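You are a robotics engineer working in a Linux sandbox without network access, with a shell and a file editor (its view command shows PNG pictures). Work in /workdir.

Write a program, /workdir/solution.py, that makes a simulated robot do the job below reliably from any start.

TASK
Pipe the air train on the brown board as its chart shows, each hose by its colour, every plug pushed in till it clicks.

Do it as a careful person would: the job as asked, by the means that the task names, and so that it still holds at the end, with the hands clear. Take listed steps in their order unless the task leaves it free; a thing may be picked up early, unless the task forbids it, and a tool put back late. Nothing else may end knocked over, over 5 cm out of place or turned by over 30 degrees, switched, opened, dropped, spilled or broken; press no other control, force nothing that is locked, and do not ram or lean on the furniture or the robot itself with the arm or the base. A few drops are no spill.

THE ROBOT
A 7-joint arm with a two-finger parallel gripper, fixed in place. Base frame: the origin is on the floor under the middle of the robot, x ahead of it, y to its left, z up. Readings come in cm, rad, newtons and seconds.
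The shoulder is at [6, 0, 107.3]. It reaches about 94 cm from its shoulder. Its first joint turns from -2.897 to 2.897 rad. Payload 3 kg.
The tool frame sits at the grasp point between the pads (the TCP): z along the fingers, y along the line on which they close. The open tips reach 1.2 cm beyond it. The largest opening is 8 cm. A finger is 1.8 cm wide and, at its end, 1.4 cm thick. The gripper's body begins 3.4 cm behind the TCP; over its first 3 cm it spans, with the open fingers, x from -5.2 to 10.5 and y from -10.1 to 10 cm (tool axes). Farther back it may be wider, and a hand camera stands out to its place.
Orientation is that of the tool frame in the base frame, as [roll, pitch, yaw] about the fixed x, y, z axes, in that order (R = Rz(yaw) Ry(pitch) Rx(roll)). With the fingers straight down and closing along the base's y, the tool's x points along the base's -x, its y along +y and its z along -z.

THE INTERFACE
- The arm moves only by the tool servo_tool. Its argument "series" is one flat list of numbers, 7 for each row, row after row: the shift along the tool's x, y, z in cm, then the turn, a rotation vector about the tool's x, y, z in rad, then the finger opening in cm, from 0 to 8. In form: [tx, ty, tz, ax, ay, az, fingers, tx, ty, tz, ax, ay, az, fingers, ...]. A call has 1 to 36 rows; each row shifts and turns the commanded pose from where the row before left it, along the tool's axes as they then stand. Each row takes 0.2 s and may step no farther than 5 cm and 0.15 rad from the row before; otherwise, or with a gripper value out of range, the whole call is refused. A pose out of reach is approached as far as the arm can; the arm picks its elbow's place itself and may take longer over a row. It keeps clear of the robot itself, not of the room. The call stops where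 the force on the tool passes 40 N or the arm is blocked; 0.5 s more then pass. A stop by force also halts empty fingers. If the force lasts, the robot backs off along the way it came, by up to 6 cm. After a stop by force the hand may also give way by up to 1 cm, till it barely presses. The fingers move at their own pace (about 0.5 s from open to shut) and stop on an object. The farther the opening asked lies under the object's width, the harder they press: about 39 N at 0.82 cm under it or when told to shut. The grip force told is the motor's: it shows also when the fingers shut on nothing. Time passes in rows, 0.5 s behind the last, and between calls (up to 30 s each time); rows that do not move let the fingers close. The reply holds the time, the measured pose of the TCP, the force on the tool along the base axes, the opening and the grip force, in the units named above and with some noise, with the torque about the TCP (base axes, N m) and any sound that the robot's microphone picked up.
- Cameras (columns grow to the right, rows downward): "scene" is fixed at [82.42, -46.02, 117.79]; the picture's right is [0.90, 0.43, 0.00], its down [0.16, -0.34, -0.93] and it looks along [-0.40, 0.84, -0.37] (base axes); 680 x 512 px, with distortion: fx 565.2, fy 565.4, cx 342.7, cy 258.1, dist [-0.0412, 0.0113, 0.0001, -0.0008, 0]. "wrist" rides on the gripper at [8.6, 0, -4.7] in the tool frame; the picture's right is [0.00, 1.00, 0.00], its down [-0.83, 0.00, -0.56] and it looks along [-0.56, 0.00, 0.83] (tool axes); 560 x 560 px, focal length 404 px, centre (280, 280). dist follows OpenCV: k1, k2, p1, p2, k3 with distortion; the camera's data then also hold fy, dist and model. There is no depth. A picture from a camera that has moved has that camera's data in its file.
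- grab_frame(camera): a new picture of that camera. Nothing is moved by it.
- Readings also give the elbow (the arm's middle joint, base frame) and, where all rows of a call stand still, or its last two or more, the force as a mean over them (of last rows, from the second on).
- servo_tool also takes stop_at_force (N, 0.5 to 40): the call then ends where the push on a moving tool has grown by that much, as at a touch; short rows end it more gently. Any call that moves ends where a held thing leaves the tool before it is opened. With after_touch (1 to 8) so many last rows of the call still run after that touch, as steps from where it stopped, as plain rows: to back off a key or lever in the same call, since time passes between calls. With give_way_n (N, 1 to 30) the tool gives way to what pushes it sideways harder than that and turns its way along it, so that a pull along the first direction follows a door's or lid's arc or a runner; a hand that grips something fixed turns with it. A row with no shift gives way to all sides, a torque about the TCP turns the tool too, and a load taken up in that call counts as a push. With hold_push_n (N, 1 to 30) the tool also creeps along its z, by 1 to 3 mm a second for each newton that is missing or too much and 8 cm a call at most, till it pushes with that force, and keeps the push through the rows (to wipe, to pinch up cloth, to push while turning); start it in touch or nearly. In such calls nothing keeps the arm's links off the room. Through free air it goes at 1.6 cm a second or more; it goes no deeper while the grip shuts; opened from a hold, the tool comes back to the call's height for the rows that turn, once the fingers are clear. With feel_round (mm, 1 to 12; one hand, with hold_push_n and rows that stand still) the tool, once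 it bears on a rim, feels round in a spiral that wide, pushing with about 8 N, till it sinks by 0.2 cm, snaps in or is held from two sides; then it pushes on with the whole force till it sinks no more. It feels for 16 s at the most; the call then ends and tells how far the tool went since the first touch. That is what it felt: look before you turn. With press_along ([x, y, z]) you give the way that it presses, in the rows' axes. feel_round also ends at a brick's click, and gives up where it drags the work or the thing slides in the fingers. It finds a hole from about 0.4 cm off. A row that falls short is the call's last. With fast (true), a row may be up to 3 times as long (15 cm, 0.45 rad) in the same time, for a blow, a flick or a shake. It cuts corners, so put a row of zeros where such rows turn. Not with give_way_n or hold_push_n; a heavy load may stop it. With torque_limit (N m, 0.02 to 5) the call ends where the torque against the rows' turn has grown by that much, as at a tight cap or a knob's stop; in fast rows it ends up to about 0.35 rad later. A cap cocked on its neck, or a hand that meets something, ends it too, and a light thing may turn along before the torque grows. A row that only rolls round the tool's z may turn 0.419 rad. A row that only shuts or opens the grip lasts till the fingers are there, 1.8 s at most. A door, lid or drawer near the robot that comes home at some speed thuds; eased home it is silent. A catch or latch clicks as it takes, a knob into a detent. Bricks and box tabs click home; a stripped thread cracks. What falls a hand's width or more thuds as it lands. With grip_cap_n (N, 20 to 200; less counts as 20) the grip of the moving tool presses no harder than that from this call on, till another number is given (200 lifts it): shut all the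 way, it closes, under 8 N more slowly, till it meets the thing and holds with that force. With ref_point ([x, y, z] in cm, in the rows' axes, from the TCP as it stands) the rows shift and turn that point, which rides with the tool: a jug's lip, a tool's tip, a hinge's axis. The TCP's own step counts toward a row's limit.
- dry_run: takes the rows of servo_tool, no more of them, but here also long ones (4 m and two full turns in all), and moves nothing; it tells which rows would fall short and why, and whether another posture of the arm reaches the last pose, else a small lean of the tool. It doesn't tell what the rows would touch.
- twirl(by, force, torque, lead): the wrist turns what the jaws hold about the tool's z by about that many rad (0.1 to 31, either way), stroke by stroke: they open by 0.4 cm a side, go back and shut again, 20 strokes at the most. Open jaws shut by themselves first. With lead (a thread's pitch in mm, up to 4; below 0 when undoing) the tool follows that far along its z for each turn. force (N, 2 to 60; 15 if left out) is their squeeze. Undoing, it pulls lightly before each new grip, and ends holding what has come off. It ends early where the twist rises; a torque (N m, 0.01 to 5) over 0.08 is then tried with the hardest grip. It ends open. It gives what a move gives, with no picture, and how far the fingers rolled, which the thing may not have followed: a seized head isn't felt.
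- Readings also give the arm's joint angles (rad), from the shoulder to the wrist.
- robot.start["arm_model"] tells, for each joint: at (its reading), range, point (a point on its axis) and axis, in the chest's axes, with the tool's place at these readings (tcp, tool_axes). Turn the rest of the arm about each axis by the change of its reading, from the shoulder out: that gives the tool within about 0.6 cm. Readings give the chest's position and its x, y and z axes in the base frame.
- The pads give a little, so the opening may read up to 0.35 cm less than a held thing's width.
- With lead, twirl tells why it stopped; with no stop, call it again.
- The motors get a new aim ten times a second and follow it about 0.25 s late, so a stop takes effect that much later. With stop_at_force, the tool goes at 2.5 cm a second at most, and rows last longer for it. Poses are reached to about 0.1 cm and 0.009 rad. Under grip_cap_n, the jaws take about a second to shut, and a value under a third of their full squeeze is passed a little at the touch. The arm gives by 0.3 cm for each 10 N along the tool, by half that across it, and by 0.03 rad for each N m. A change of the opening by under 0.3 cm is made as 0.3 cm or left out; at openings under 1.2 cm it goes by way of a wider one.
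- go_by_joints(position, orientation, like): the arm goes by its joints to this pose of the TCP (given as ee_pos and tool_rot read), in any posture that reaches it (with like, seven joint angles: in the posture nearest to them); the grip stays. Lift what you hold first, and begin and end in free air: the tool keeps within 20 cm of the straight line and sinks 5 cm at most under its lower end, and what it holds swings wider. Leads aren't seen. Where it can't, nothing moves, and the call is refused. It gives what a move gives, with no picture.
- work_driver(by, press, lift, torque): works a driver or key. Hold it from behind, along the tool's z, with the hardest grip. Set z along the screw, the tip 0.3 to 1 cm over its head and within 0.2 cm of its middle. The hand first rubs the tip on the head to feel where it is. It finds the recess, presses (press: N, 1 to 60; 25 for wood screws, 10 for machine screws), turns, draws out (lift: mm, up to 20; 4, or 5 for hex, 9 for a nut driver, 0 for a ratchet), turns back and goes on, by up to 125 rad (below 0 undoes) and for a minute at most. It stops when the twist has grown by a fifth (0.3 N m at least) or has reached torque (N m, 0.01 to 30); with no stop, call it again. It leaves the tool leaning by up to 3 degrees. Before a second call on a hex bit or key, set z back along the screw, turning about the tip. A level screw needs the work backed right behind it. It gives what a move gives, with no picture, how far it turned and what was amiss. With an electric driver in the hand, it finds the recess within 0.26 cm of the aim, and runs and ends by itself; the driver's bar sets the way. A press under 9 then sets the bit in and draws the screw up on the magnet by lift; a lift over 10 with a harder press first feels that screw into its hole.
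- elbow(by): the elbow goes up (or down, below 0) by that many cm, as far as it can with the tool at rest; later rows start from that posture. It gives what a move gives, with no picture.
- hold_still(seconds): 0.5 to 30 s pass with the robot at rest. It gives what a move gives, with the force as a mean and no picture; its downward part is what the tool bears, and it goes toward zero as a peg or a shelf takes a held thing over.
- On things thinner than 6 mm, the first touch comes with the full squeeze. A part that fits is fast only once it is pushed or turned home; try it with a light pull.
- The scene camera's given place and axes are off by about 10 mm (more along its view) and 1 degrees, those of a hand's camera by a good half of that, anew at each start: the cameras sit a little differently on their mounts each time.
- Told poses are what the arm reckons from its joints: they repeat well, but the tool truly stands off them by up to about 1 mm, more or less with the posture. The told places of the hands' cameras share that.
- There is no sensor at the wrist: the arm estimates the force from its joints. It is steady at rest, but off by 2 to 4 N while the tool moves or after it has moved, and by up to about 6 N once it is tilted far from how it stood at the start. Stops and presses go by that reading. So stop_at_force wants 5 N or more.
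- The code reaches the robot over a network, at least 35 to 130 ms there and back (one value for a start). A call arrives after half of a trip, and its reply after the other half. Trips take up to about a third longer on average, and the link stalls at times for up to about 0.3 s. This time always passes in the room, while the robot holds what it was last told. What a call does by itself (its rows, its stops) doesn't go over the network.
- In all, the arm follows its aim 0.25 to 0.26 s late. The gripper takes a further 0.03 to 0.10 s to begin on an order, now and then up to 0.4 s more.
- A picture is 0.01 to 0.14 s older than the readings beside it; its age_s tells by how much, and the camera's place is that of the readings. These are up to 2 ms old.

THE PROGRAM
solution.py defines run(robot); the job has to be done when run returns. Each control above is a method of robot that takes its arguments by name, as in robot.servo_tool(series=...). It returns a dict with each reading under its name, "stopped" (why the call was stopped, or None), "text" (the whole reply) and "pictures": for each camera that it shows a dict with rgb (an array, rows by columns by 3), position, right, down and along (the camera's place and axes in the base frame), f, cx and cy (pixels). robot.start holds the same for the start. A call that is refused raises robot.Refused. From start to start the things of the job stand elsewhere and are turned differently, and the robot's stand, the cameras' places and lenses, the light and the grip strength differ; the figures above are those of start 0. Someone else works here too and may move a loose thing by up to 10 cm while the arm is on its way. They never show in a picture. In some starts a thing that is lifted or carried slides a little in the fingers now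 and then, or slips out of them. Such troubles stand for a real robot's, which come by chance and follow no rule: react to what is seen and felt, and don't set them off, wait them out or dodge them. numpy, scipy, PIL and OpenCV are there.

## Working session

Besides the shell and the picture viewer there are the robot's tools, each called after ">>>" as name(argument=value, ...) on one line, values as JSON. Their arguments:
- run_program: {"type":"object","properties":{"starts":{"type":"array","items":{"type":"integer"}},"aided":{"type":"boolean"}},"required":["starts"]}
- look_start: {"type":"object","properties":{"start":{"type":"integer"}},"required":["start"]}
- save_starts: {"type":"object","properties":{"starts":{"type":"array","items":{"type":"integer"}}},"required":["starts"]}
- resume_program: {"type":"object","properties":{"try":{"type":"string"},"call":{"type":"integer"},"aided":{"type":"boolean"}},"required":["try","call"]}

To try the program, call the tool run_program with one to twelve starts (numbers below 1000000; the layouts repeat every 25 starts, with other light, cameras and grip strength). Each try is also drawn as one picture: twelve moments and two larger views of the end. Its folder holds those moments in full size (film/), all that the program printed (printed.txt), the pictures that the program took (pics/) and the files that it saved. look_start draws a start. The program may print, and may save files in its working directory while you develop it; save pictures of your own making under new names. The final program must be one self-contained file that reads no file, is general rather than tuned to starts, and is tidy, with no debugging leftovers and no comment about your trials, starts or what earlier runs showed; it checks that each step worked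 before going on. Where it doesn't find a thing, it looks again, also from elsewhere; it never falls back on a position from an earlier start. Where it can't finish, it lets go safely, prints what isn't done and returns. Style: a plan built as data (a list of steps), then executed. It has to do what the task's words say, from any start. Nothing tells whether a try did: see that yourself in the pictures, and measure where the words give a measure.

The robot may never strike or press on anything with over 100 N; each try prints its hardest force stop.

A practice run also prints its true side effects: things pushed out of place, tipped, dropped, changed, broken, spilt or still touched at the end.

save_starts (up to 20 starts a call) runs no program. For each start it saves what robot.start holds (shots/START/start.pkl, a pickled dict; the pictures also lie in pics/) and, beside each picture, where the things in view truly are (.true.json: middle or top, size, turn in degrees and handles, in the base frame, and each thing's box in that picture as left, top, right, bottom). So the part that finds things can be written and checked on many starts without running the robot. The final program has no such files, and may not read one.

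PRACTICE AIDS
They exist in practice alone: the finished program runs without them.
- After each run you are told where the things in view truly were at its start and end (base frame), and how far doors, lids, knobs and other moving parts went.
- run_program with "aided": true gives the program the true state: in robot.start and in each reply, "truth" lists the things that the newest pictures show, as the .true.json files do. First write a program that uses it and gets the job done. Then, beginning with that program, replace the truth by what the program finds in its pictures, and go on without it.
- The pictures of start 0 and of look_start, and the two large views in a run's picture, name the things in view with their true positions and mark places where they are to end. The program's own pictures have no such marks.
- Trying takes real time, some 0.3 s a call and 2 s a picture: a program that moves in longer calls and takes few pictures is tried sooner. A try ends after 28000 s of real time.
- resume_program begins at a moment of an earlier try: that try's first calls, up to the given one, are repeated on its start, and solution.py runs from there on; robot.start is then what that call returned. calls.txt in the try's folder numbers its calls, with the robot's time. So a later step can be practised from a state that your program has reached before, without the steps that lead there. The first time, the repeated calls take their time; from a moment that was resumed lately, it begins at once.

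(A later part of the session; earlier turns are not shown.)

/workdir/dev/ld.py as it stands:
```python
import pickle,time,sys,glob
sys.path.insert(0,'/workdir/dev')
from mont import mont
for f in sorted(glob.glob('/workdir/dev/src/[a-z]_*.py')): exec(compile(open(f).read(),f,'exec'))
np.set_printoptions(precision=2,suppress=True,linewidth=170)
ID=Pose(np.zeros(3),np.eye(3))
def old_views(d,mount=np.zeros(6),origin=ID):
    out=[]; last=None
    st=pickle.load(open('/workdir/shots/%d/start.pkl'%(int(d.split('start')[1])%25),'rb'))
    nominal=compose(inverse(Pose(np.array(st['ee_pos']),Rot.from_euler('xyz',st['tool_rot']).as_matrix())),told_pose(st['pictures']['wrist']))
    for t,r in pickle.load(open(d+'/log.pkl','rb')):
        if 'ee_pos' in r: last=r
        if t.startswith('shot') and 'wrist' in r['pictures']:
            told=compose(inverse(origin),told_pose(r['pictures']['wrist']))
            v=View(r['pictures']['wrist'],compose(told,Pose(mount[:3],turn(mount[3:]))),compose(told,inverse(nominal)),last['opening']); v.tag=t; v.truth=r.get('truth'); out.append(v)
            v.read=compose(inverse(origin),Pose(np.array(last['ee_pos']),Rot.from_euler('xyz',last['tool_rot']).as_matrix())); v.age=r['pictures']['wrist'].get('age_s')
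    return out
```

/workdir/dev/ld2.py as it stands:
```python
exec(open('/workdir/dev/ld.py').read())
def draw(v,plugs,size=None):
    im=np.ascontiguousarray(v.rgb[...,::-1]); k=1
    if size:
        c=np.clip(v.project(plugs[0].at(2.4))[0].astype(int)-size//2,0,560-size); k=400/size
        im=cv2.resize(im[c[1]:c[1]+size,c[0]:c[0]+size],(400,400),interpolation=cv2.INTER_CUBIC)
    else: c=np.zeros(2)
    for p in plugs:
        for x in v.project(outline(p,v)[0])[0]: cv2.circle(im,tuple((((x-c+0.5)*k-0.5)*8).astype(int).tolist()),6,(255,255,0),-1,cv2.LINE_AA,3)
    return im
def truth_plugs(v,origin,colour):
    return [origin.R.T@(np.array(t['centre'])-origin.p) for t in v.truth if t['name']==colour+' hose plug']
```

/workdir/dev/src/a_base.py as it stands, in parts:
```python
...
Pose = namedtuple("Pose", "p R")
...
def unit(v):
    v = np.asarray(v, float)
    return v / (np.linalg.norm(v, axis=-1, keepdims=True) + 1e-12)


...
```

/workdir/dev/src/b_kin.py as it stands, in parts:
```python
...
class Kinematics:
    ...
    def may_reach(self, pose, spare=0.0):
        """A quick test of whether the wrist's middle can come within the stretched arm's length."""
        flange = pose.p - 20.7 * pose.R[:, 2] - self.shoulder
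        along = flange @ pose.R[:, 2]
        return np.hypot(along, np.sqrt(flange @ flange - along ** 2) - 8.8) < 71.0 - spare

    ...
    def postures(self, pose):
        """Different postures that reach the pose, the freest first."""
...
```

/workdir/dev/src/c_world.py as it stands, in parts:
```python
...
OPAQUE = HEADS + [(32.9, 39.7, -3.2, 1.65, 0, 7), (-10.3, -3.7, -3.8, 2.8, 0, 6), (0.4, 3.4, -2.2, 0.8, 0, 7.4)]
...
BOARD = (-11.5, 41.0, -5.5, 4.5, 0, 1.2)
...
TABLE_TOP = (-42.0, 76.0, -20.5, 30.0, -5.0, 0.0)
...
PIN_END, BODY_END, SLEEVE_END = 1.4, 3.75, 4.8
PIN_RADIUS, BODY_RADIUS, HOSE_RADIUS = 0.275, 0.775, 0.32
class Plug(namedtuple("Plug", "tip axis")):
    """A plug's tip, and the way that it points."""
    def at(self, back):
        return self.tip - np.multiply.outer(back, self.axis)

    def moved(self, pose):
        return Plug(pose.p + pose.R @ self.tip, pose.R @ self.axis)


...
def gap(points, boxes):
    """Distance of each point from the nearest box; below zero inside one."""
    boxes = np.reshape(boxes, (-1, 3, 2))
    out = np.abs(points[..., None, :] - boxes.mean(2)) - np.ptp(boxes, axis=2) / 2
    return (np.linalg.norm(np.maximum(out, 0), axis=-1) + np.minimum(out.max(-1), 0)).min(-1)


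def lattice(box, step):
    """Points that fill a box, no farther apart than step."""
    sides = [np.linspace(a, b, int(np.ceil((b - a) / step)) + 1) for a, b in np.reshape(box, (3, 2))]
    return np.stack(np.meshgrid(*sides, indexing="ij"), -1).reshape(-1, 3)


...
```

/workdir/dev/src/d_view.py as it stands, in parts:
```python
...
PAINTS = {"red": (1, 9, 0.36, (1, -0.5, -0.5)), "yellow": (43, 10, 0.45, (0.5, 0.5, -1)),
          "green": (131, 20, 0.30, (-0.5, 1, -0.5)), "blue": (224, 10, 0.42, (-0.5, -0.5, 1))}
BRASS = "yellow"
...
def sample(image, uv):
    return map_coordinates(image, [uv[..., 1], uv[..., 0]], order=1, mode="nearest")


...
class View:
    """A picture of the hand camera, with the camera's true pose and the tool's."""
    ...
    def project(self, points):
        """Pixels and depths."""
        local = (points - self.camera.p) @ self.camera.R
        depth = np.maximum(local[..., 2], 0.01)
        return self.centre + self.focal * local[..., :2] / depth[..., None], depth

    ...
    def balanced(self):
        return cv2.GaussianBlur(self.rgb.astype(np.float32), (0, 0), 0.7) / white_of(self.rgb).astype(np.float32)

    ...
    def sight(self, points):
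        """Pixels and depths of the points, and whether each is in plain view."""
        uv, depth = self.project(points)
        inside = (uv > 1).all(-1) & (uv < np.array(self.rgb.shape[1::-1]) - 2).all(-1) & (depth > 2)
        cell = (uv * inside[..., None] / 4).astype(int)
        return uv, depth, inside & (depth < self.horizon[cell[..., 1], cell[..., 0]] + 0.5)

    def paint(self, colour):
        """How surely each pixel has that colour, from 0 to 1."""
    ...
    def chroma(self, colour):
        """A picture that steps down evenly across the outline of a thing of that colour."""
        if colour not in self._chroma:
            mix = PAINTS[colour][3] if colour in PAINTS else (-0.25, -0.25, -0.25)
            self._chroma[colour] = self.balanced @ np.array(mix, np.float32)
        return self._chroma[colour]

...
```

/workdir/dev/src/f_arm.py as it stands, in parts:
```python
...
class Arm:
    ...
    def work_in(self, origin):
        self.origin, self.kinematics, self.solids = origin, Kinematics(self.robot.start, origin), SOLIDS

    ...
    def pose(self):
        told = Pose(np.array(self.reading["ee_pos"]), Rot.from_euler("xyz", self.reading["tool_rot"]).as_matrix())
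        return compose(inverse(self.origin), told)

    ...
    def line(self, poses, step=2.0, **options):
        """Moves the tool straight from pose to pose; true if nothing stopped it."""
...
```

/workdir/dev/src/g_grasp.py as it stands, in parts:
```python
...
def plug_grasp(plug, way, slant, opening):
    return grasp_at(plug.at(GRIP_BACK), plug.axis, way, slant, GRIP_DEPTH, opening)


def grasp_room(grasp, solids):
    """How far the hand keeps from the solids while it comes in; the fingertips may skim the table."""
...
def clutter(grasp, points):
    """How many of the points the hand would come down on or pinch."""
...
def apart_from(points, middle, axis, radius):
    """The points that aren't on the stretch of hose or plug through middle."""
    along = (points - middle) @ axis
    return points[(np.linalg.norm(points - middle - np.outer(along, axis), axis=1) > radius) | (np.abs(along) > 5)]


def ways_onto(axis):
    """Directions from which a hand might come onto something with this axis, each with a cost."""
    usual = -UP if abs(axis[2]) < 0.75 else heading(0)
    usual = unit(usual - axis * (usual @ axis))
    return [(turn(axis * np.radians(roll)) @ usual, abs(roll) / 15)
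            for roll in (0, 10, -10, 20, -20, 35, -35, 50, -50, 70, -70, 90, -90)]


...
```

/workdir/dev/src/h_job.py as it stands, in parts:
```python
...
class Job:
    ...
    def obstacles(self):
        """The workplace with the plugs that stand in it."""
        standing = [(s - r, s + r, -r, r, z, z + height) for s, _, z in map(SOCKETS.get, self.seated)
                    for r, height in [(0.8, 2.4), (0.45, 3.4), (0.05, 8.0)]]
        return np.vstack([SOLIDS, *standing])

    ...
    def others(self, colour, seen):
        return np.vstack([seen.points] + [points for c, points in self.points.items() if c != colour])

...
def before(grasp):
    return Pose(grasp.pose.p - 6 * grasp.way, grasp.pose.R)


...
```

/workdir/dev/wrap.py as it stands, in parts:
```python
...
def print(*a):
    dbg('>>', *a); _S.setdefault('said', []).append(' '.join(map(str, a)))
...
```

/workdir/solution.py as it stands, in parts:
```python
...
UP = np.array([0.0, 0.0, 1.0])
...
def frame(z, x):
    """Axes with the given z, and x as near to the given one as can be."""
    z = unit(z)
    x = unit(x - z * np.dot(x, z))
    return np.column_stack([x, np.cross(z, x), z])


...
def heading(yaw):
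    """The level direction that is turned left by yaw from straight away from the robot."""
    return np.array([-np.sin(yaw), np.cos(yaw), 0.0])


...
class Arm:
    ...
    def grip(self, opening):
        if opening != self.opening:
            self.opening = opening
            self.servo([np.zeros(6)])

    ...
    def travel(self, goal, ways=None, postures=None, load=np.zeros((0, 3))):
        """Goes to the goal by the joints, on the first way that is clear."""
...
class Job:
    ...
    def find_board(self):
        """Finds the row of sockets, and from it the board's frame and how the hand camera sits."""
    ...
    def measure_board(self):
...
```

```bash
cd /workdir; cat > dev/rp.py <<'EOF'
# replay helper: R=Run('runs/016_start0'); R.view(k); job,seen=R.job(event_index)
exec(open('/workdir/dev/ld2.py').read())
import os
class FakeRobot:
    class Refused(Exception): pass
    def __init__(s,start): s.start=start
class Run:
    def __init__(s,d):
        if not d.startswith('/'): d='/workdir/runs/'+d.replace('runs/','')
        s.d=d; s.log=pickle.load(open(d+'/log.pkl','rb')); s.files=sorted([f for f in glob.glob(d+'/pics/*_wrist.png') if not os.path.basename(f).startswith('000')],key=lambda f:int(os.path.basename(f).split('_')[0]))
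        s.start=s.log.get('start') or pickle.load(open('/workdir/shots/%d/start.pkl'%(int(d.split('start')[1])%25),'rb'))
    def view(s,k):
        x=s.log['views'][k]; v=View(dict(rgb=cv2.imread(s.files[k])[...,::-1].copy(),f=x['f'],cx=280.,cy=280.),Pose(*x['camera']),Pose(*x['tool']),x['opening']); v.index=k; v.truth=x['truth']; v.origin=Pose(*x['origin']); return v
    def sights(s): return [e for e in s.log['events'] if e[0]=='sight']
    def job(s,v0):
        e=[e for e in s.sights() if e[2] and e[2][0]==v0][0]; st=e[4]
        j=Job(FakeRobot(s.start)); j.arm.work_in(Pose(*st['origin'])); j.seated=st['seated']; j.points=st['points']; j.hanging=st['hanging']; j.arm.hoses=st['hoses']
        return j,e[1],j.sight(e[1],[s.view(k) for k in e[2]],e[3])
    def mont(s,ks,out='/workdir/tmp/m.png',cols=4,scale=0.6): mont(out,cols,scale,[s.files[k] for k in ks])
EOF
cat dev/mont.py
cat > tmp/t1.py <<'EOF'
exec(open('/workdir/dev/rp.py').read())
R=Run('016_start0')
for v0 in (17,119,141,191,203):
    j,c,seen=R.job(v0)
    for plug in seen.plugs[:2]:
        print(c,plug.at(2.4),plug.axis)
        around = apart_from(j.others(c, seen), plug.at(2.4), plug.axis, 1.25)
        for (way,cost),slant in product(ways_onto(plug.axis)[:7],(45,52)):
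            g=plug_grasp(plug,way,np.radians(slant),2.3)
            room=grasp_room(g,j.obstacles())
            if room>-0.6: print('   ',way,slant,'reach',j.arm.kinematics.may_reach(g.pose),'room %.1f'%room,'clutter',clutter(g,around),'post',len(j.arm.kinematics.postures(g.pose)),len(j.arm.postures(g.pose)),len(j.arm.postures(before(g))))
EOF
python3 tmp/t1.py
```

```text
import sys, cv2, numpy as np
def mont(ims, out, cols=3, scale=1.0):
    ims=[cv2.imread(i) if isinstance(i,str) else i for i in ims]
    ims=[cv2.resize(i,None,fx=scale,fy=scale,interpolation=cv2.INTER_AREA if scale<1 else cv2.INTER_CUBIC) for i in ims]
    H=max(i.shape[0] for i in ims); W=max(i.shape[1] for i in ims)
    rows=(len(ims)+cols-1)//cols
    m=np.zeros((rows*H,cols*W,3),np.uint8)
    for k,i in enumerate(ims): m[k//cols*H:k//cols*H+i.shape[0],k%cols*W:k%cols*W+i.shape[1]]=i
    cv2.imwrite(out,m)
if __name__=='__main__':
    ims=[]
    for f in sys.argv[4:]:
        i=cv2.imread(f); cv2.putText(i,f.split('/')[-1][:-4],(5,20),0,0.6,(255,0,255),2); ims.append(i)
    mont(ims,sys.argv[1],int(sys.argv[2]),float(sys.argv[3]))
red [ 13.36 -17.9    0.72] [ 1.    0.09 -0.  ]
    [-0. -0. -1.] 45 reach True room 1.0 clutter 79 post 4 4 4
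    [-0. -0. -1.] 52 reach True room 0.3 clutter 84 post 4 4 4
red [ 13.76 -13.05   0.7 ] [ 1.    0.09 -0.  ]
    [-0. -0. -1.] 45 reach True room 0.0 clutter 83 post 4 4 5
    [-0. -0. -1.] 52 reach True room 0.1 clutter 89 post 4 4 4
yellow [ 21.31 -15.36   0.71] [-0.96 -0.28 -0.02]
    [ 0.02  0.01 -1.  ] 45 reach True room -0.3 clutter 66 post 4 4 4
    [ 0.02  0.01 -1.  ] 52 reach True room -0.2 clutter 66 post 4 4 3
yellow [ 20.72 -10.57   0.75] [-0.96 -0.27 -0.03]
yellow [23.77 -3.83  4.04] [ 0.22  0.13 -0.97]
    [-0.03  0.99  0.13] 52 reach True room 0.1 clutter 44 post 2 2 0
    [0.14 0.98 0.16] 52 reach True room -0.4 clutter 44 post 2 2 0
    [-0.2   0.98  0.09] 45 reach True room -0.6 clutter 44 post 1 0 0
    [-0.2   0.98  0.09] 52 reach True room 0.7 clutter 44 post 2 2 2
    [-0.36  0.93  0.04] 45 reach True room -0.1 clutter 44 post 2 2 2
    [-0.36  0.93  0.04] 52 reach True room -0.3 clutter 44 post 2 2 2
yellow [27.61 -2.8   3.25] [ 0.66  0.55 -0.51]
green [50.92 -7.97  0.77] [ 0.39 -0.92  0.  ]
    [ 0. -0. -1.] 45 reach True room -0.5 clutter 8 post 3 0 0
green [53.54 -5.91  0.93] [ 0.29 -0.95  0.13]
    [ 0.04 -0.12 -0.99] 45 reach True room 0.3 clutter 2 post 2 0 0
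    [ 0.04 -0.12 -0.99] 52 reach False room -0.5 clutter 3 post 1 0 0
    [ 0.2  -0.07 -0.98] 45 reach True room -0.4 clutter 2 post 2 0 0
    [ 0.2  -0.07 -0.98] 52 reach True room -0.5 clutter 4 post 1 0 0
    [-0.13 -0.17 -0.98] 45 reach False room 0.4 clutter 2 post 1 0 0
    [-0.13 -0.17 -0.98] 52 reach False room -0.5 clutter 3 post 0 0 0
green [32.97 -3.94  3.64] [ 0.18  0.13 -0.98]
    [-0.02  0.99  0.13] 52 reach True room -0.2 clutter 159 post 2 2 2
    [-0.19  0.98  0.09] 52 reach True room 0.2 clutter 118 post 2 2 2
    [-0.36  0.93  0.06] 45 reach True room -0.5 clutter 19 post 3 3 3
    [-0.36  0.93  0.06] 52 reach True room -0.2 clutter 19 post 3 3 3
```

```bash
cd /workdir; cat > tmp/t1.py <<'EOF'
exec(open('/workdir/dev/rp.py').read())
R=Run('016_start0')
for v0 in (17,119,141,203):
    j,c,seen=R.job(v0)
    plug=seen.plugs[0]
    print(c,plug.at(2.4),plug.axis,{k:(len(p),p.min(0) if len(p) else 0,p.max(0) if len(p) else 0) for k,p in j.points.items()})
    g=plug_grasp(plug,ways_onto(plug.axis)[0][0],np.radians(45),2.3)
    for name,pts in [('seen',seen.points)]+[(k,p) for k,p in j.points.items() if k!=c]:
        pts=apart_from(pts,plug.at(2.4),plug.axis,1.25)
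        hit=np.array([p for p in pts if np.linalg.norm(p-g.pose.p)<14 and clutter(g,p[None])])
        if len(hit): print('   ',name,len(hit),hit.min(0),hit.max(0))
R.mont([17,18,19,141,142,143,203,204],scale=0.6)
EOF
sed -i 's/mont(out,cols,scale,\[s.files\[k\] for k in ks\])/mont([s.files[k] for k in ks],out,cols,scale)/' dev/rp.py; python3 tmp/t1.py
```

```text
red [ 13.36 -17.9    0.72] [ 1.    0.09 -0.  ] {'red': (415, array([ -5.6 , -19.31,   0.3 ]), array([ 14.4 , -12.16,   1.1 ])), 'yellow': (452, array([ 19.2 , -16.13,   0.3 ]), array([39.6 , -5.41,  1.1 ])), 'blue': (200, array([43.6 ,  0.55,  0.3 ]), array([54.8 , 21.21,  1.1 ])), 'green': (193, array([50.8, -7. ,  0.3]), array([58.4 ,  4.13,  1.1 ])), 'black': (357, array([-24.4 , -15.73,   0.3 ]), array([76.  , 14.85,  1.1 ]))}
    seen 79 [  8.62 -20.1    1.47] [ 13.42 -15.7    5.39]
yellow [ 21.31 -15.36   0.71] [-0.96 -0.28 -0.02] {'red': (300, array([-31.53, -21.31,   0.3 ]), array([-13.93, -10.62,   3.43])), 'yellow': (890, array([ 18.62, -16.9 ,   0.3 ]), array([39.6 , -5.41,  2.7 ])), 'blue': (200, array([43.6 ,  0.55,  0.3 ]), array([54.8 , 21.21,  1.1 ])), 'green': (193, array([50.8, -7. ,  0.3]), array([58.4 ,  4.13,  1.1 ])), 'black': (1662, array([-28.51, -15.73,   0.3 ]), array([76.  , 14.85,  2.7 ]))}
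    seen 66 [ 20.83 -16.51   1.87] [ 24.83 -10.52   4.61]
yellow [23.77 -3.83  4.04] [ 0.22  0.13 -0.97] {'red': (300, array([-31.53, -21.31,   0.3 ]), array([-13.93, -10.62,   3.43])), 'blue': (400, array([43.43, -0.29,  0.3 ]), array([54.8 , 21.21,  2.7 ])), 'green': (687, array([44.62, -7.03,  0.3 ]), array([58.48,  6.46,  2.7 ])), 'black': (1617, array([-28.51, -10.97,   0.3 ]), array([76.29, 14.85,  2.7 ]))}
    seen 44 [23.07 -8.2   5.  ] [24.67 -5.    7.8 ]
green [32.97 -3.94  3.64] [ 0.18  0.13 -0.98] {'red': (300, array([-31.53, -21.31,   0.3 ]), array([-13.93, -10.62,   3.43])), 'blue': (584, array([43.02, -0.25,  0.3 ]), array([54.8 , 21.21,  2.7 ])), 'black': (1744, array([-28.51, -10.97,   0.3 ]), array([77.36, 11.75,  2.7 ])), 'yellow': (234, array([ 20.27, -14.2 ,   1.8 ]), array([24.67, -8.6 , 15.  ]))}
    yellow 179 [ 22.27 -14.2    3.4 ] [24.67 -8.6   9.4 ]
```

View /workdir/tmp/m.png

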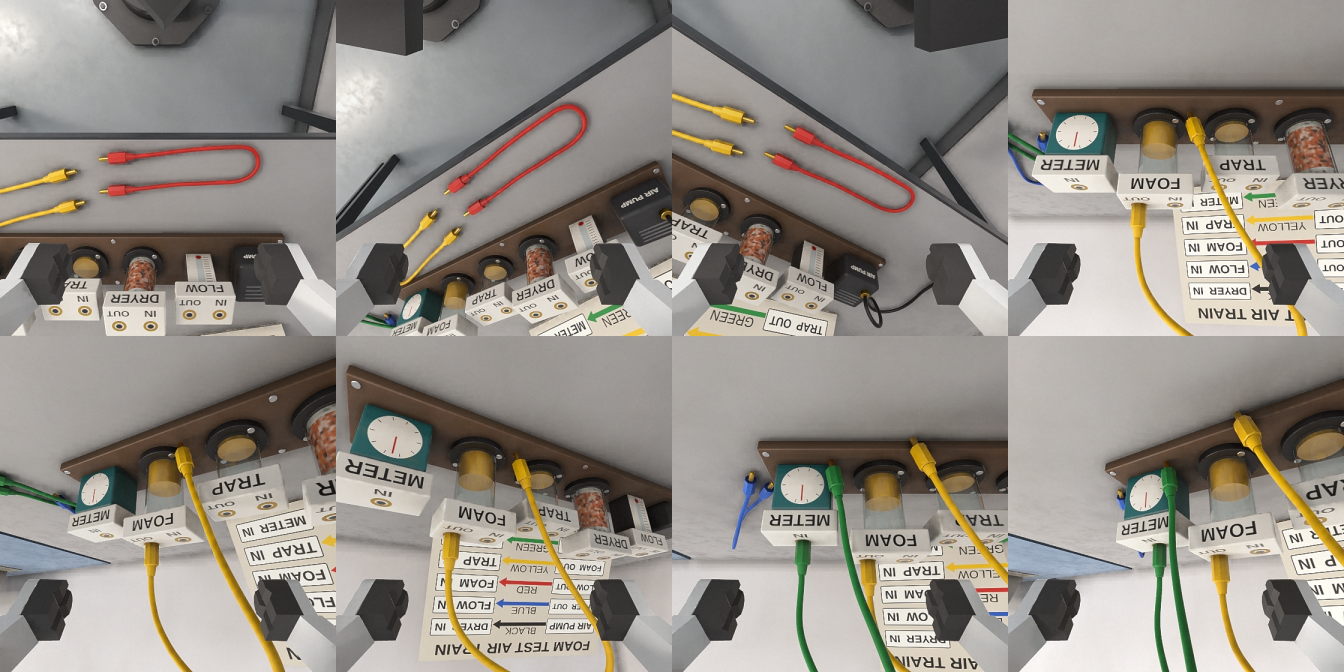

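```bash
cd /workdir; cat tmp/../dev/v4.py | head -40; python3 - <<'EOF'
import pickle,json,glob
c=pickle.load(open('/workdir/tmp/cals2.pkl','rb')); print(type(c), list(c)[:3] if hasattr(c,'keys') else len(c)); 
k=list(c)[0]; print(c[k])
f=glob.glob('/workdir/shots/1/pics/*scene*.true.json')[0]
t=json.load(open(f)); t=t if isinstance(t,list) else t[list(t)[0]]
for x in t: 
    if 'blue' in x['name']: print(x)
print([x['name'] for x in t])
EOF
```

```text
exec(open('dev/ld2.py').read())
for k in range(0,15,3):
    st=pickle.load(open('shots/%d/start.pkl'%k,'rb')); n=compose(inverse(Pose(np.array(st['ee_pos']),Rot.from_euler('xyz',st['tool_rot']).as_matrix())),told_pose(st['pictures']['wrist'])); print(n.p,n.R[:,2].round(4)*100,st['pictures']['wrist']['f'])
m,o=pickle.load(open('tmp/cals2.pkl','rb'))['runs/008_start0']; o=Pose(*o)
vs=old_views('runs/011_start0',m,o)
for v in vs: d=compose(inverse(v.tool),v.read); print(d.p,np.degrees(Rot.from_matrix(d.R).as_rotvec()),v.age)
v=vs[0]; print(v.tool.p, v.tool.R[:,2])
for v in vs[:3]:
    inv=inverse(v.tool)
    def prior(p):
        q=p.moved(inv); return [q.at(2.6)[1]/0.15*0.5,q.axis[1]/0.01*0.5]
    p,share=fit_plug([v],'red',Plug(np.array([1.62,0,2.82]),unit([1,0,1])).moved(v.tool),prior); q=p.moved(inv)
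    print(q.tip,'th %.1f'%np.degrees(np.arctan2(q.axis[2],q.axis[0])),'ay %.3f'%q.axis[1],share)
    if v is vs[0]: ref=Plug(p.tip+(0.75-p.tip[2])*(p.tip-v.camera.p)/(p.tip-v.camera.p)[2],unit(p.axis*[1,1,0])).moved(inv); print('ref',ref)
    r=ref.moved(v.tool); uv,n,w=edges_near(r,v,'red',0.1); pts=outline(r,v)[0]; e=((uv-v.project(pts)[0])*n).sum(1)*v.project(pts)[1]/v.focal
    print((np.mean(e.reshape(2,-1),0)*100).round(0),'\n',np.min(w.reshape(2,-1),0).round(1))
<class 'dict'> ['runs/008_start0', 'runs/008_start1', 'runs/008_start2']
(array([ 2.05393481e-01,  1.89626717e-01, -6.52885372e-01,  7.89335415e-03,
       -1.55844329e-04, -2.10915244e-04]), (array([35.24374721, 50.42475269, 74.0172756 ]), array([[ 0.70649429,  0.70771874,  0.        ],
       [-0.70771874,  0.70649429,  0.        ],
       [ 0.        ,  0.        ,  1.        ]])))Traceback (most recent call last):
  File "<stdin>", line 6, in <module>
TypeError: 'float' object is not iterable
```

```bash
cd /workdir; python3 - <<'EOF'
import pickle,json,glob
f=glob.glob('/workdir/shots/1/pics/*scene*.true.json')[0]
t=json.load(open(f)); print({k:(v if not isinstance(v,list) else len(v)) for k,v in t.items()})
th=[v for v in t.values() if isinstance(v,list) and v and isinstance(v[0],dict)][0]
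for x in th: 
    if 'blue' in x['name']: print(x)
print([x['name'] for x in th])
EOF
python3 - <<'EOF'
import sys; sys.path.insert(0,'/workdir/dev')
from mont import mont
import cv2,glob
ims=[]
for k in range(15):
    i=cv2.imread(glob.glob('/workdir/shots/%d/pics/*scene.png'%k)[0])[120:480,130:680].copy(); cv2.putText(i,str(k),(5,25),0,0.9,(255,0,255),2); ims.append(i)
mont(ims,'/workdir/tmp/m.png',4,0.7)
EOF
```

```text
{'time_s': 0.0, 'things': 13}
{'name': 'blue air hose', 'centre': [69.4, 10.8, 74.4], 'corners': [[63.2, 3.3, 74.7], [76.5, 14.2, 74.3], [74.7, 16.6, 74.3], [61.2, 7.9, 74.7]], 'top_z': 74.7, 'box': [379, 324, 430, 348]}
{'name': 'blue hose plug', 'centre': [61.3, 1.9, 74.7], 'size': [1.5, 1.5, 4.8], 'yaw': -63.0, 'tilt': 90, 'foot_top_z': [74.0, 75.5], 'box': [367, 347, 382, 353]}
{'name': 'blue hose plug', 'centre': [59.4, 6.4, 74.7], 'size': [1.5, 1.5, 4.8], 'yaw': -59.0, 'tilt': 90, 'foot_top_z': [74.0, 75.5], 'box': [364, 335, 379, 342]}
['blue air hose', 'blue hose plug', 'blue hose plug', 'red air hose', 'red hose plug', 'yellow air hose', 'yellow hose plug', 'yellow hose plug', 'green air hose', 'green hose plug', 'green hose plug', 'black air hose', 'black hose plug']
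```

View /workdir/tmp/m.png

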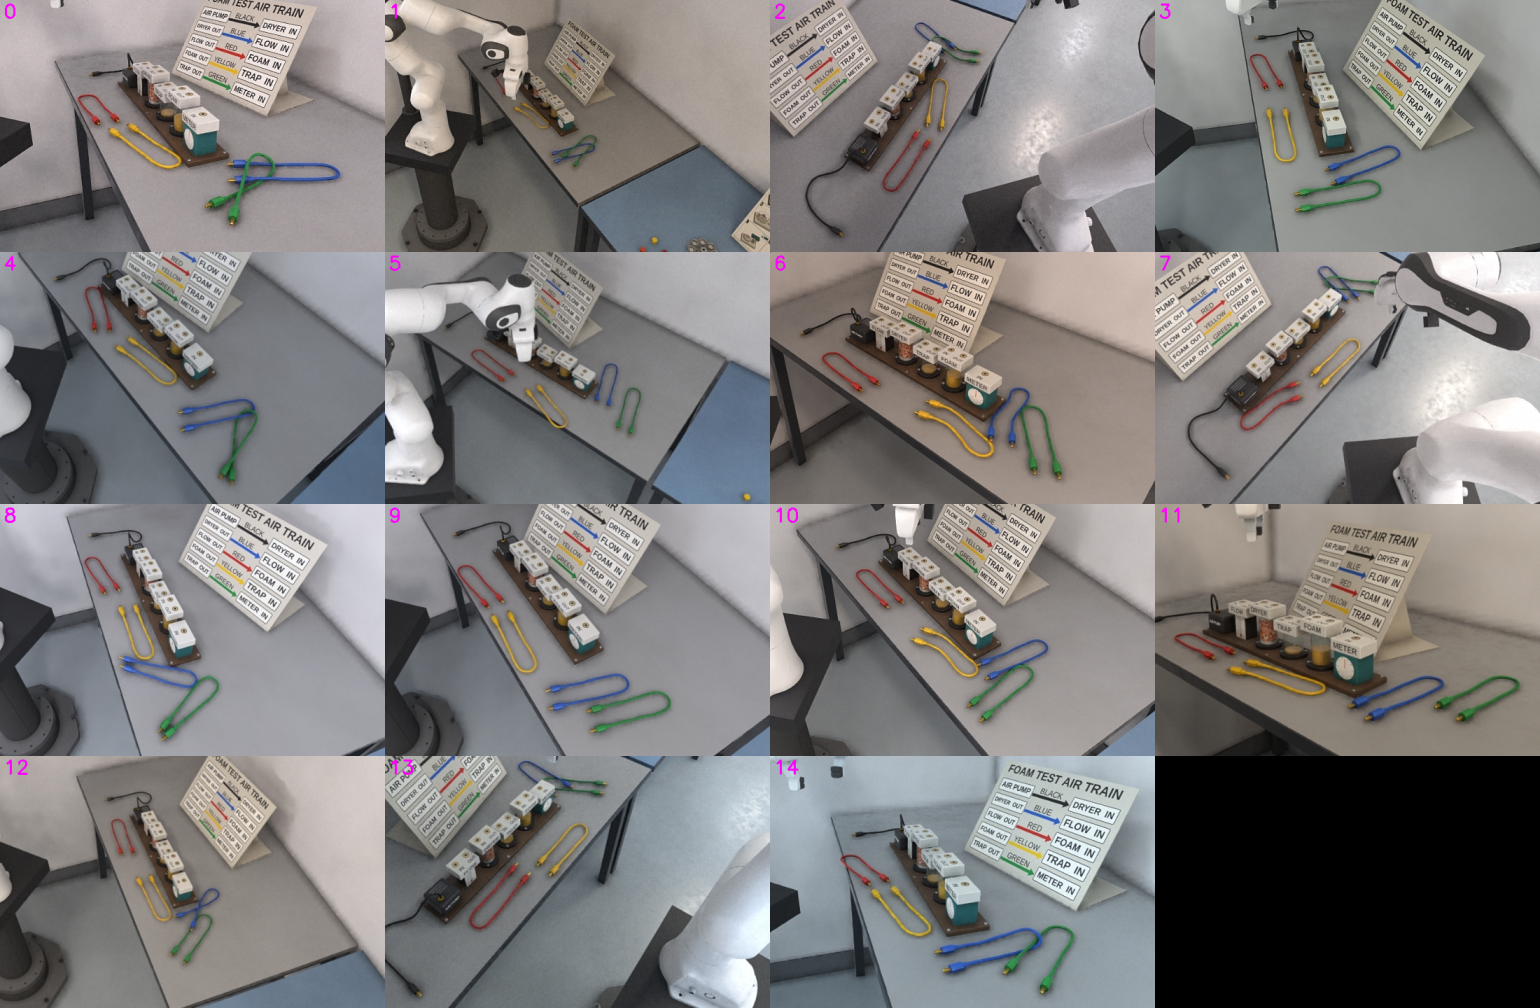

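```bash
cd /workdir
cat > tmp/trace.py <<'EOF'
def depth_in(view, colour):
    if not hasattr(view,'_sd'): view._sd={}
    if colour not in view._sd:
        mask=(view.paint(colour)>0.4).astype(np.uint8)
        view._sd[colour]=cv2.distanceTransform(mask,cv2.DIST_L2,5)-cv2.distanceTransform(1-mask,cv2.DIST_L2,5)+0.5-mask
    return view._sd[colour]
def hose_cost(views, colour, points):
    """How badly each point fits the hose's middle line in the views, from 0 to 1."""
    total, seen = np.full(points.shape[:-1], 0.15), np.full(points.shape[:-1], 0.3)
    for view in views:
        uv, depth, clear = view.sight(points)
        off = np.maximum(HOSE_RADIUS - sample(depth_in(view,colour), uv) * depth / view.focal, 0)
        if not hasattr(view,'_any'): view._any={}
        if colour not in view._any: view._any[colour]=cv2.dilate(np.max([view.paint(c) for c in [*PAINTS,'black'] if c!=colour],axis=0),np.ones((3,3)))
        weight = clear * (1 - 0.8 * sample(view._any[colour], uv))
        total += weight * off ** 2 / (off ** 2 + 0.3 ** 2)
        seen += weight
    return total / seen
def trace(views, colour, start, direction, length=38):
    turns = np.array([(0,0)]+[(r*np.cos(a), r*np.sin(a)) for r,n in [(0.1,6),(0.22,10),(0.4,14)] for a in np.linspace(0,2*np.pi,n,endpoint=False)])
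    lines, ways, costs = start[None,None]+lattice((-.15,.15)*3,0.15)[:,None], np.tile(direction,(27,1)), np.zeros(27)
    best=(0,lines[13])
    for k in range(length):
        a = unit(np.cross(ways, [0.01,0.02,1.0])); b = np.cross(ways, a)
        new = unit(ways[:,None] + turns[:,:1]*a[:,None] + turns[:,1:]*b[:,None])
        points = lines[:,-1:] + new
        inside = np.maximum(0.25-gap(points, OPAQUE+[BOARD,TABLE_TOP]),0)
        c = costs[:,None] + hose_cost(views,colour,points) + hose_cost(views,colour,points-0.5*new) + 1.5*(turns**2).sum(1) + 3*inside + 0.01*np.clip(points[...,2],0,2) - 0.9
        order = np.argsort(c,axis=None)[:1500]
        key = np.round(np.c_[points.reshape(-1,3)[order]/0.2, new.reshape(-1,3)[order]/0.2])
        order = order[np.sort(np.unique(key,axis=0,return_index=True)[1])][:150]
        i,j = np.unravel_index(order,c.shape)
        lines, ways, costs = np.concatenate([lines[i],points[i,j][:,None]],1), new[i,j], c[i,j]
        if costs[0]<best[0]: best=(costs[0],lines[0])
        if costs[0]>best[0]+4: break
    return best[1]
EOF
cat > tmp/t2.py <<'EOF'
exec(open('/workdir/dev/rp.py').read()); exec(open('/workdir/tmp/trace.py').read())
R=Run('016_start0'); ims=[]
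for v0 in (17,22,119,141,191,216,251,261,293,301,186,246):
    j,c,seen=R.job(v0)
    im=np.ascontiguousarray(seen.views[0].rgb[...,::-1])
    plugs=seen.plugs[:2]
    for k,plug in enumerate(plugs):
        t=time.time(); line=trace(seen.views,c,plug.at(SLEEVE_END),-plug.axis)
        d=[np.linalg.norm(line-p.at(SLEEVE_END),axis=1) for p in plugs if p is not plug]
        print(v0,c,len(line),'%.2fs'%(time.time()-t),'meet',d and (d[0].argmin(),d[0].min().round(2)),'z',line[::3,2].round(1))
        for x in seen.views[0].project(line)[0]: cv2.circle(im,tuple(x.round().astype(int).tolist()),2-k,[(255,255,0),(255,0,255)][k],-1)
    ims.append(im)
mont(ims,'/workdir/tmp/m.png',4,0.7)
EOF
python3 tmp/t2.py
```

```text
17 red 39 0.28s meet (np.int64(37), np.float64(0.39)) z [0.6 0.3 0.3 0.3 0.4 0.7 0.4 0.3 0.3 0.5 0.3 0.4 0.6]
17 red 39 0.26s meet (np.int64(37), np.float64(0.35)) z [0.7 0.5 0.3 0.3 0.2 0.3 0.3 0.7 1.1 0.6 0.5 0.4 0.4]
22 red 39 0.29s meet [] z [  0.7   0.6   0.5   0.4   0.3   0.5  -1.1  -4.   -6.6  -9.1 -11.9 -14.7 -17.6]
119 yellow 39 0.29s meet (np.int64(37), np.float64(0.24)) z [0.6 0.4 0.3 0.3 0.4 0.6 0.4 0.2 0.3 0.3 0.3 0.4 0.6]
119 yellow 39 0.26s meet (np.int64(36), np.float64(0.49)) z [0.8 0.4 0.3 0.3 0.5 0.7 0.8 0.6 0.4 0.3 0.3 0.4 0.5]
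141 yellow 18 0.30s meet (np.int64(0), np.float64(3.27)) z [ 6.2  9.1 11.9 14.7 17.4 20. ]
141 yellow 25 0.27s meet (np.int64(3), np.float64(2.04)) z [ 4.3  5.9  8.1  9.6 10.5 12.5 14.  15.6 17.3]
191 green 39 0.29s meet (np.int64(38), np.float64(0.17)) z [0.8 0.9 1.3 1.4 1.7 1.9 1.5 0.4 0.2 0.5 0.5 0.4 0.6]
191 green 39 0.26s meet (np.int64(38), np.float64(0.1)) z [0.8 0.5 0.4 0.3 0.4 0.6 1.2 1.  0.7 1.2 1.5 1.2 0.9]
216 green 39 0.29s meet (np.int64(37), np.float64(0.29)) z [1.2 1.7 1.8 1.6 1.3 0.6 0.4 0.3 0.5 1.4 2.  2.2 2. ]
216 green 39 0.26s meet (np.int64(37), np.float64(0.21)) z [2.1 2.1 2.2 1.5 1.  0.3 0.3 0.3 0.7 1.5 1.7 1.6 1.4]
251 blue 39 0.30s meet (np.int64(37), np.float64(0.23)) z [0.9 0.5 0.4 0.4 0.4 0.5 0.7 1.2 1.1 0.3 0.3 0.5 0.7]
251 blue 39 0.27s meet (np.int64(37), np.float64(0.19)) z [0.8 0.6 0.3 0.3 0.4 0.7 0.5 0.3 0.3 0.3 0.3 0.4 0.8]
261 blue 39 0.28s meet (np.int64(36), np.float64(0.33)) z [0.9 0.6 0.3 0.4 0.3 0.4 0.7 0.5 0.4 0.3 0.3 0.5 0.7]
261 blue 39 0.26s meet (np.int64(37), np.float64(0.57)) z [0.7 0.6 0.3 0.3 0.3 0.6 0.5 0.3 0.3 0.4 0.3 0.4 0.7]
301 black 39 0.29s meet (np.int64(33), np.float64(6.47)) z [0.6 0.5 0.3 0.3 0.3 0.3 0.5 0.3 1.1 2.8 5.1 7.4 9.4]
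301 black 19 0.27s meet (np.int64(7), np.float64(19.46)) z [6.1 4.1 1.9 1.1 1.7 1.4 0.2]
186 yellow 26 0.30s meet [] z [ 4.5  7.3 10.1 12.9 15.6 18.1 20.  19.7 18.9]
246 green 17 0.30s meet [] z [ 5.9  8.8 11.7 14.5 17.2 19.8]
```

View /workdir/tmp/m.png

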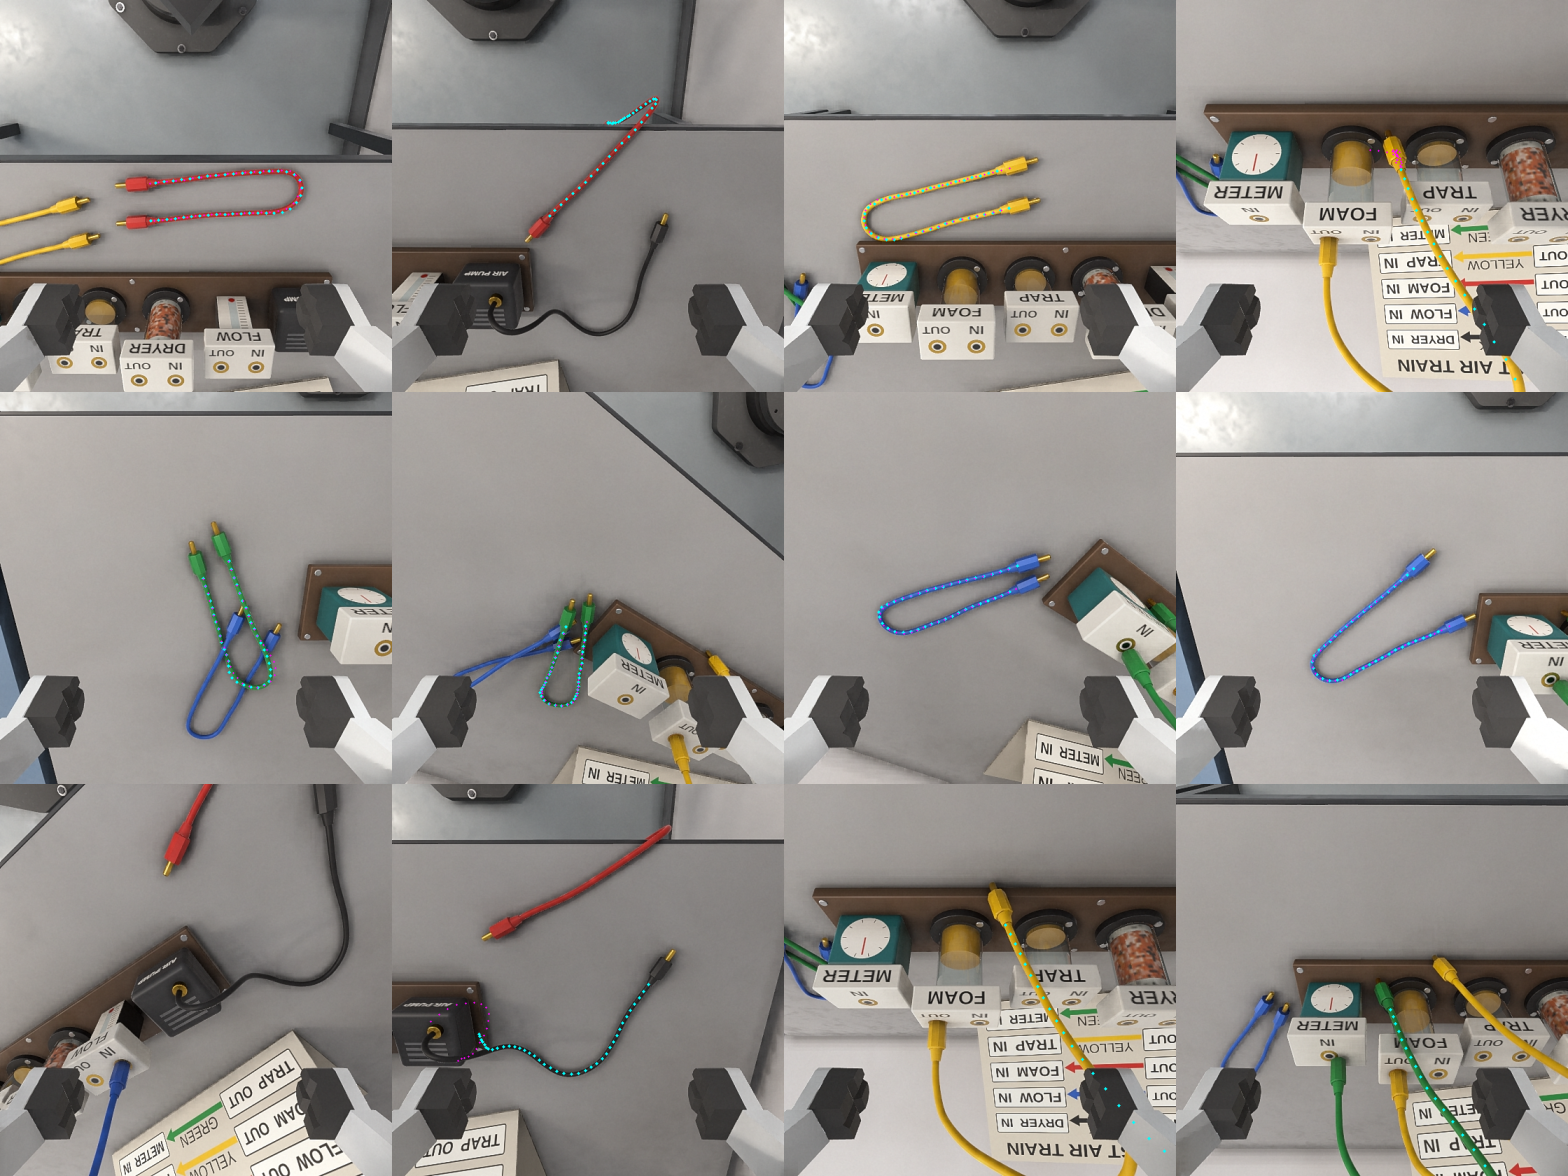

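```bash
cd /workdir; cat > tmp/t3.py <<'EOF'
exec(open('/workdir/dev/rp.py').read())
R=Run('016_start0'); ims=[]
H={e[2]:e for e in R.log['events'] if e[0]=='held'}
print(list(H))
for k in (140,202,228,285,292,307,225,226):
    _,c,_,exp,res=H[k]; v=R.view(k); p=Plug(*res).moved(v.tool)
    ims.append(draw(v,[p],260))
mont(ims,'/workdir/tmp/m.png',4,1.0)
EOF
python3 tmp/t3.py
```

```text
[138, 139, 140, 200, 201, 202, 225, 226, 227, 228, 283, 284, 285, 290, 291, 292, 305, 306, 307]
```

View /workdir/tmp/m.png

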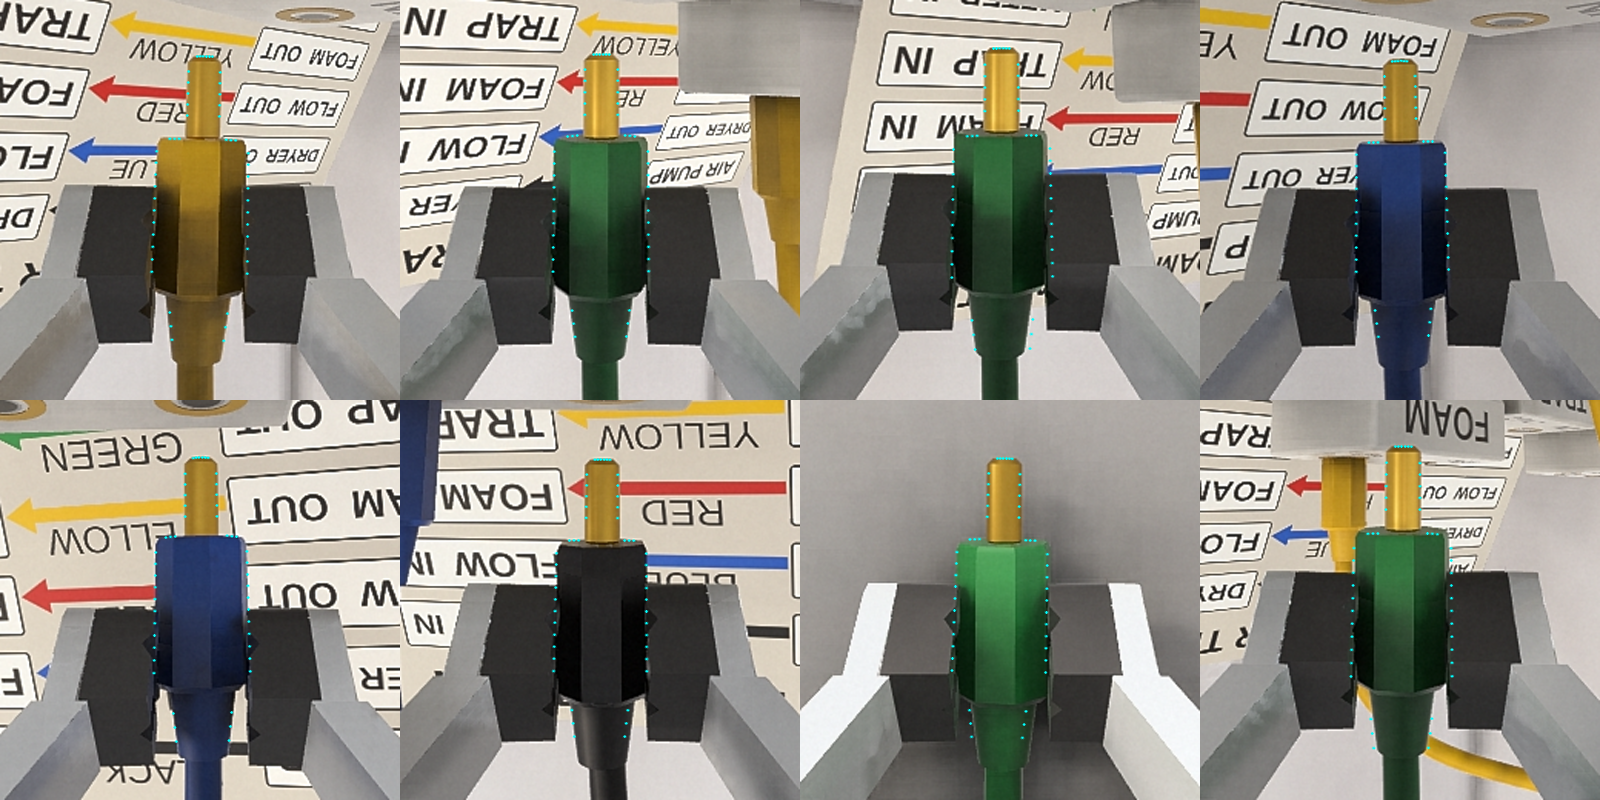

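```bash
cd /workdir; cat > tmp/t3.py <<'EOF'
exec(open('/workdir/dev/rp.py').read())
R=Run('016_start0'); ims=[]
H={e[2]:e for e in R.log['events'] if e[0]=='held'}
truth={138:(1.82,2.99),200:(2.09,2.78),225:(1.85,2.8),283:(1.76,3.06),290:(2.04,3.31),305:(1.63,3.1)}
for k,(_,c,_,exp,res) in H.items():
    if k in truth: T=truth[k]; e0=Plug(*exp); print(c,'true depth %.2f'%((T[1]-T[0])*.7071),'grasp exp %.2f'%((exp[0][2]-exp[0][0])*.7071),'slant %.1f'%np.degrees(np.arctan2(exp[1][2],exp[1][0])))
    v=R.view(k); p=Plug(*res).moved(v.tool)
    a,b=v.project(p.at(np.array([0,1.4])))[0]; t=unit(b-a); n=np.array([t[1],-t[0]]); L=np.linalg.norm(b-a)
    img=v.chroma(BRASS); red=np.ascontiguousarray(v.balanced[...,0]); blue=np.ascontiguousarray(v.balanced[...,2])
    offs=np.arange(-18,18.01,0.25)
    def edge(prof,x):
        g=np.gradient(prof); i=g.argmax(); w=np.maximum(g-0.5*g[i],0)*(np.abs(x-x[i])<3); return (w*x).sum()/w.sum()
    prof=np.median(sample(img,a+np.linspace(0.2,0.85,30)[:,None,None]*(b-a)+offs[None,:,None]*n),0)
    w=edge(-prof[72:],offs[72:])-edge(prof[:72],offs[:72])
    prof=np.median(sample(blue,a+np.linspace(0.2,0.85,30)[:,None,None]*(b-a)+offs[None,:,None]*n),0)
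    w2=edge(prof[100:],offs[100:])-edge(-prof[:44],offs[:44])
    al=np.arange(-12,L+14,0.25)
    prof=np.median(sample(img,a+al[None,:,None]*t+np.linspace(-5,5,11)[:,None,None]*n),0)
    h=len(al)//2; ln=edge(-prof[h:],al[h:])-edge(prof[:h],al[:h])
    q=Plug(*res); true=Plug(q.tip+(((T[1]-T[0])-(q.tip[2]-q.tip[0]))*.7071)*unit([-1,0,1]),e0.axis).moved(v.tool)
    dep=v.project(true.at(0.7))[1]; lt=np.linalg.norm(np.diff(v.project(true.at(np.array([0,1.4])))[0],axis=0))
    print('   ',k,'fit depth %.2f'%((res[0][2]-res[0][0])*.7071),'pin width %.3f %.3f'%(w*dep/v.focal,w2*dep/v.focal),'length %.3f'%(1.4*ln/lt))
EOF
python3 tmp/t3.py
```

```text
yellow true depth 0.83 grasp exp 0.85 slant 45.0
    138 fit depth 0.87 pin width 0.548 0.570 length 1.314
    139 fit depth 0.77 pin width 0.574 0.585 length 1.339
    140 fit depth 0.83 pin width 0.571 0.589 length 1.347
green true depth 0.49 grasp exp 0.50 slant 39.0
    200 fit depth 0.78 pin width 0.556 0.588 length 1.393
    201 fit depth -0.01 pin width 0.566 0.586 length 1.538
    202 fit depth 0.45 pin width 0.567 0.591 length 1.384
green true depth 0.67 grasp exp 0.85 slant 45.0
    225 fit depth 0.94 pin width 0.561 0.594 length 1.398
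    226 fit depth 0.22 pin width 0.573 0.599 length 1.390
    227 fit depth 0.36 pin width 0.736 0.754 length 1.389
    228 fit depth 0.34 pin width 0.575 0.605 length 1.388
blue true depth 0.92 grasp exp 0.89 slant 45.0
    283 fit depth 0.85 pin width 0.564 0.580 length 1.430
    284 fit depth 0.78 pin width 0.581 0.597 length 1.412
    285 fit depth 1.19 pin width 0.581 0.600 length 1.434
blue true depth 0.90 grasp exp 1.08 slant 49.0
    290 fit depth 1.07 pin width 0.550 0.592 length 1.295
    291 fit depth 1.07 pin width 0.564 0.586 length 1.317
    292 fit depth 0.94 pin width 0.569 0.584 length 1.349
black true depth 1.04 grasp exp 0.85 slant 45.0
    305 fit depth 0.80 pin width 0.548 0.592 length 1.413
    306 fit depth 1.13 pin width 0.580 0.621 length 1.413
    307 fit depth 1.05 pin width 0.591 0.618 length 1.426
```

```bash
cd /workdir; cat dev/build.sh; cat > dev/exp.sh <<'EOF'
#!/bin/bash
# builds solution.py = sources + experiment file (which redefines run) + wrapper
cd /workdir; cat dev/src/[a-z]_*.py "$1" dev/wrap.py > solution.py; python3 -m py_compile solution.py
EOF
chmod +x dev/exp.sh; cat > tmp/x1.py <<'EOF'

def run(robot):
    job = Job(robot); arm = job.arm
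    job.find_board(); job.measure_board()
    arm.grip(2.0)
    for pitch in (30, 38, 45, 52):
        a = np.radians(pitch)
        R = frame(np.cos(a)*heading(0) - np.sin(a)*UP, -UP)
        top = Pose(np.array([-17, -7.5, 9.0]), R)
        arm.travel(top)
        arm.line([Pose(np.array([-17, -7.5, 10.5*np.cos(a)-4.8*np.sin(a)+0.6]), R)], step=1)
        arm.line([Pose(np.array([-17, -7.5, 0.5]), R)], step=0.06, stop_at_force=6)
        print(pitch, 'z %.2f' % arm.pose.p[2], 'box model %.2f' % (10.5*np.cos(a)-4.8*np.sin(a)), arm.reading['force'], arm.reading['ft_torque'])
        arm.line([top])
EOF
dev/exp.sh tmp/x1.py
```

```text
#!/bin/sh
cd /workdir; cat dev/src/[a-z]_*.py > solution.py; [ "$1" = final ] || cat dev/wrap.py >> solution.py; python3 -m py_compile solution.py && wc -l solution.py
```

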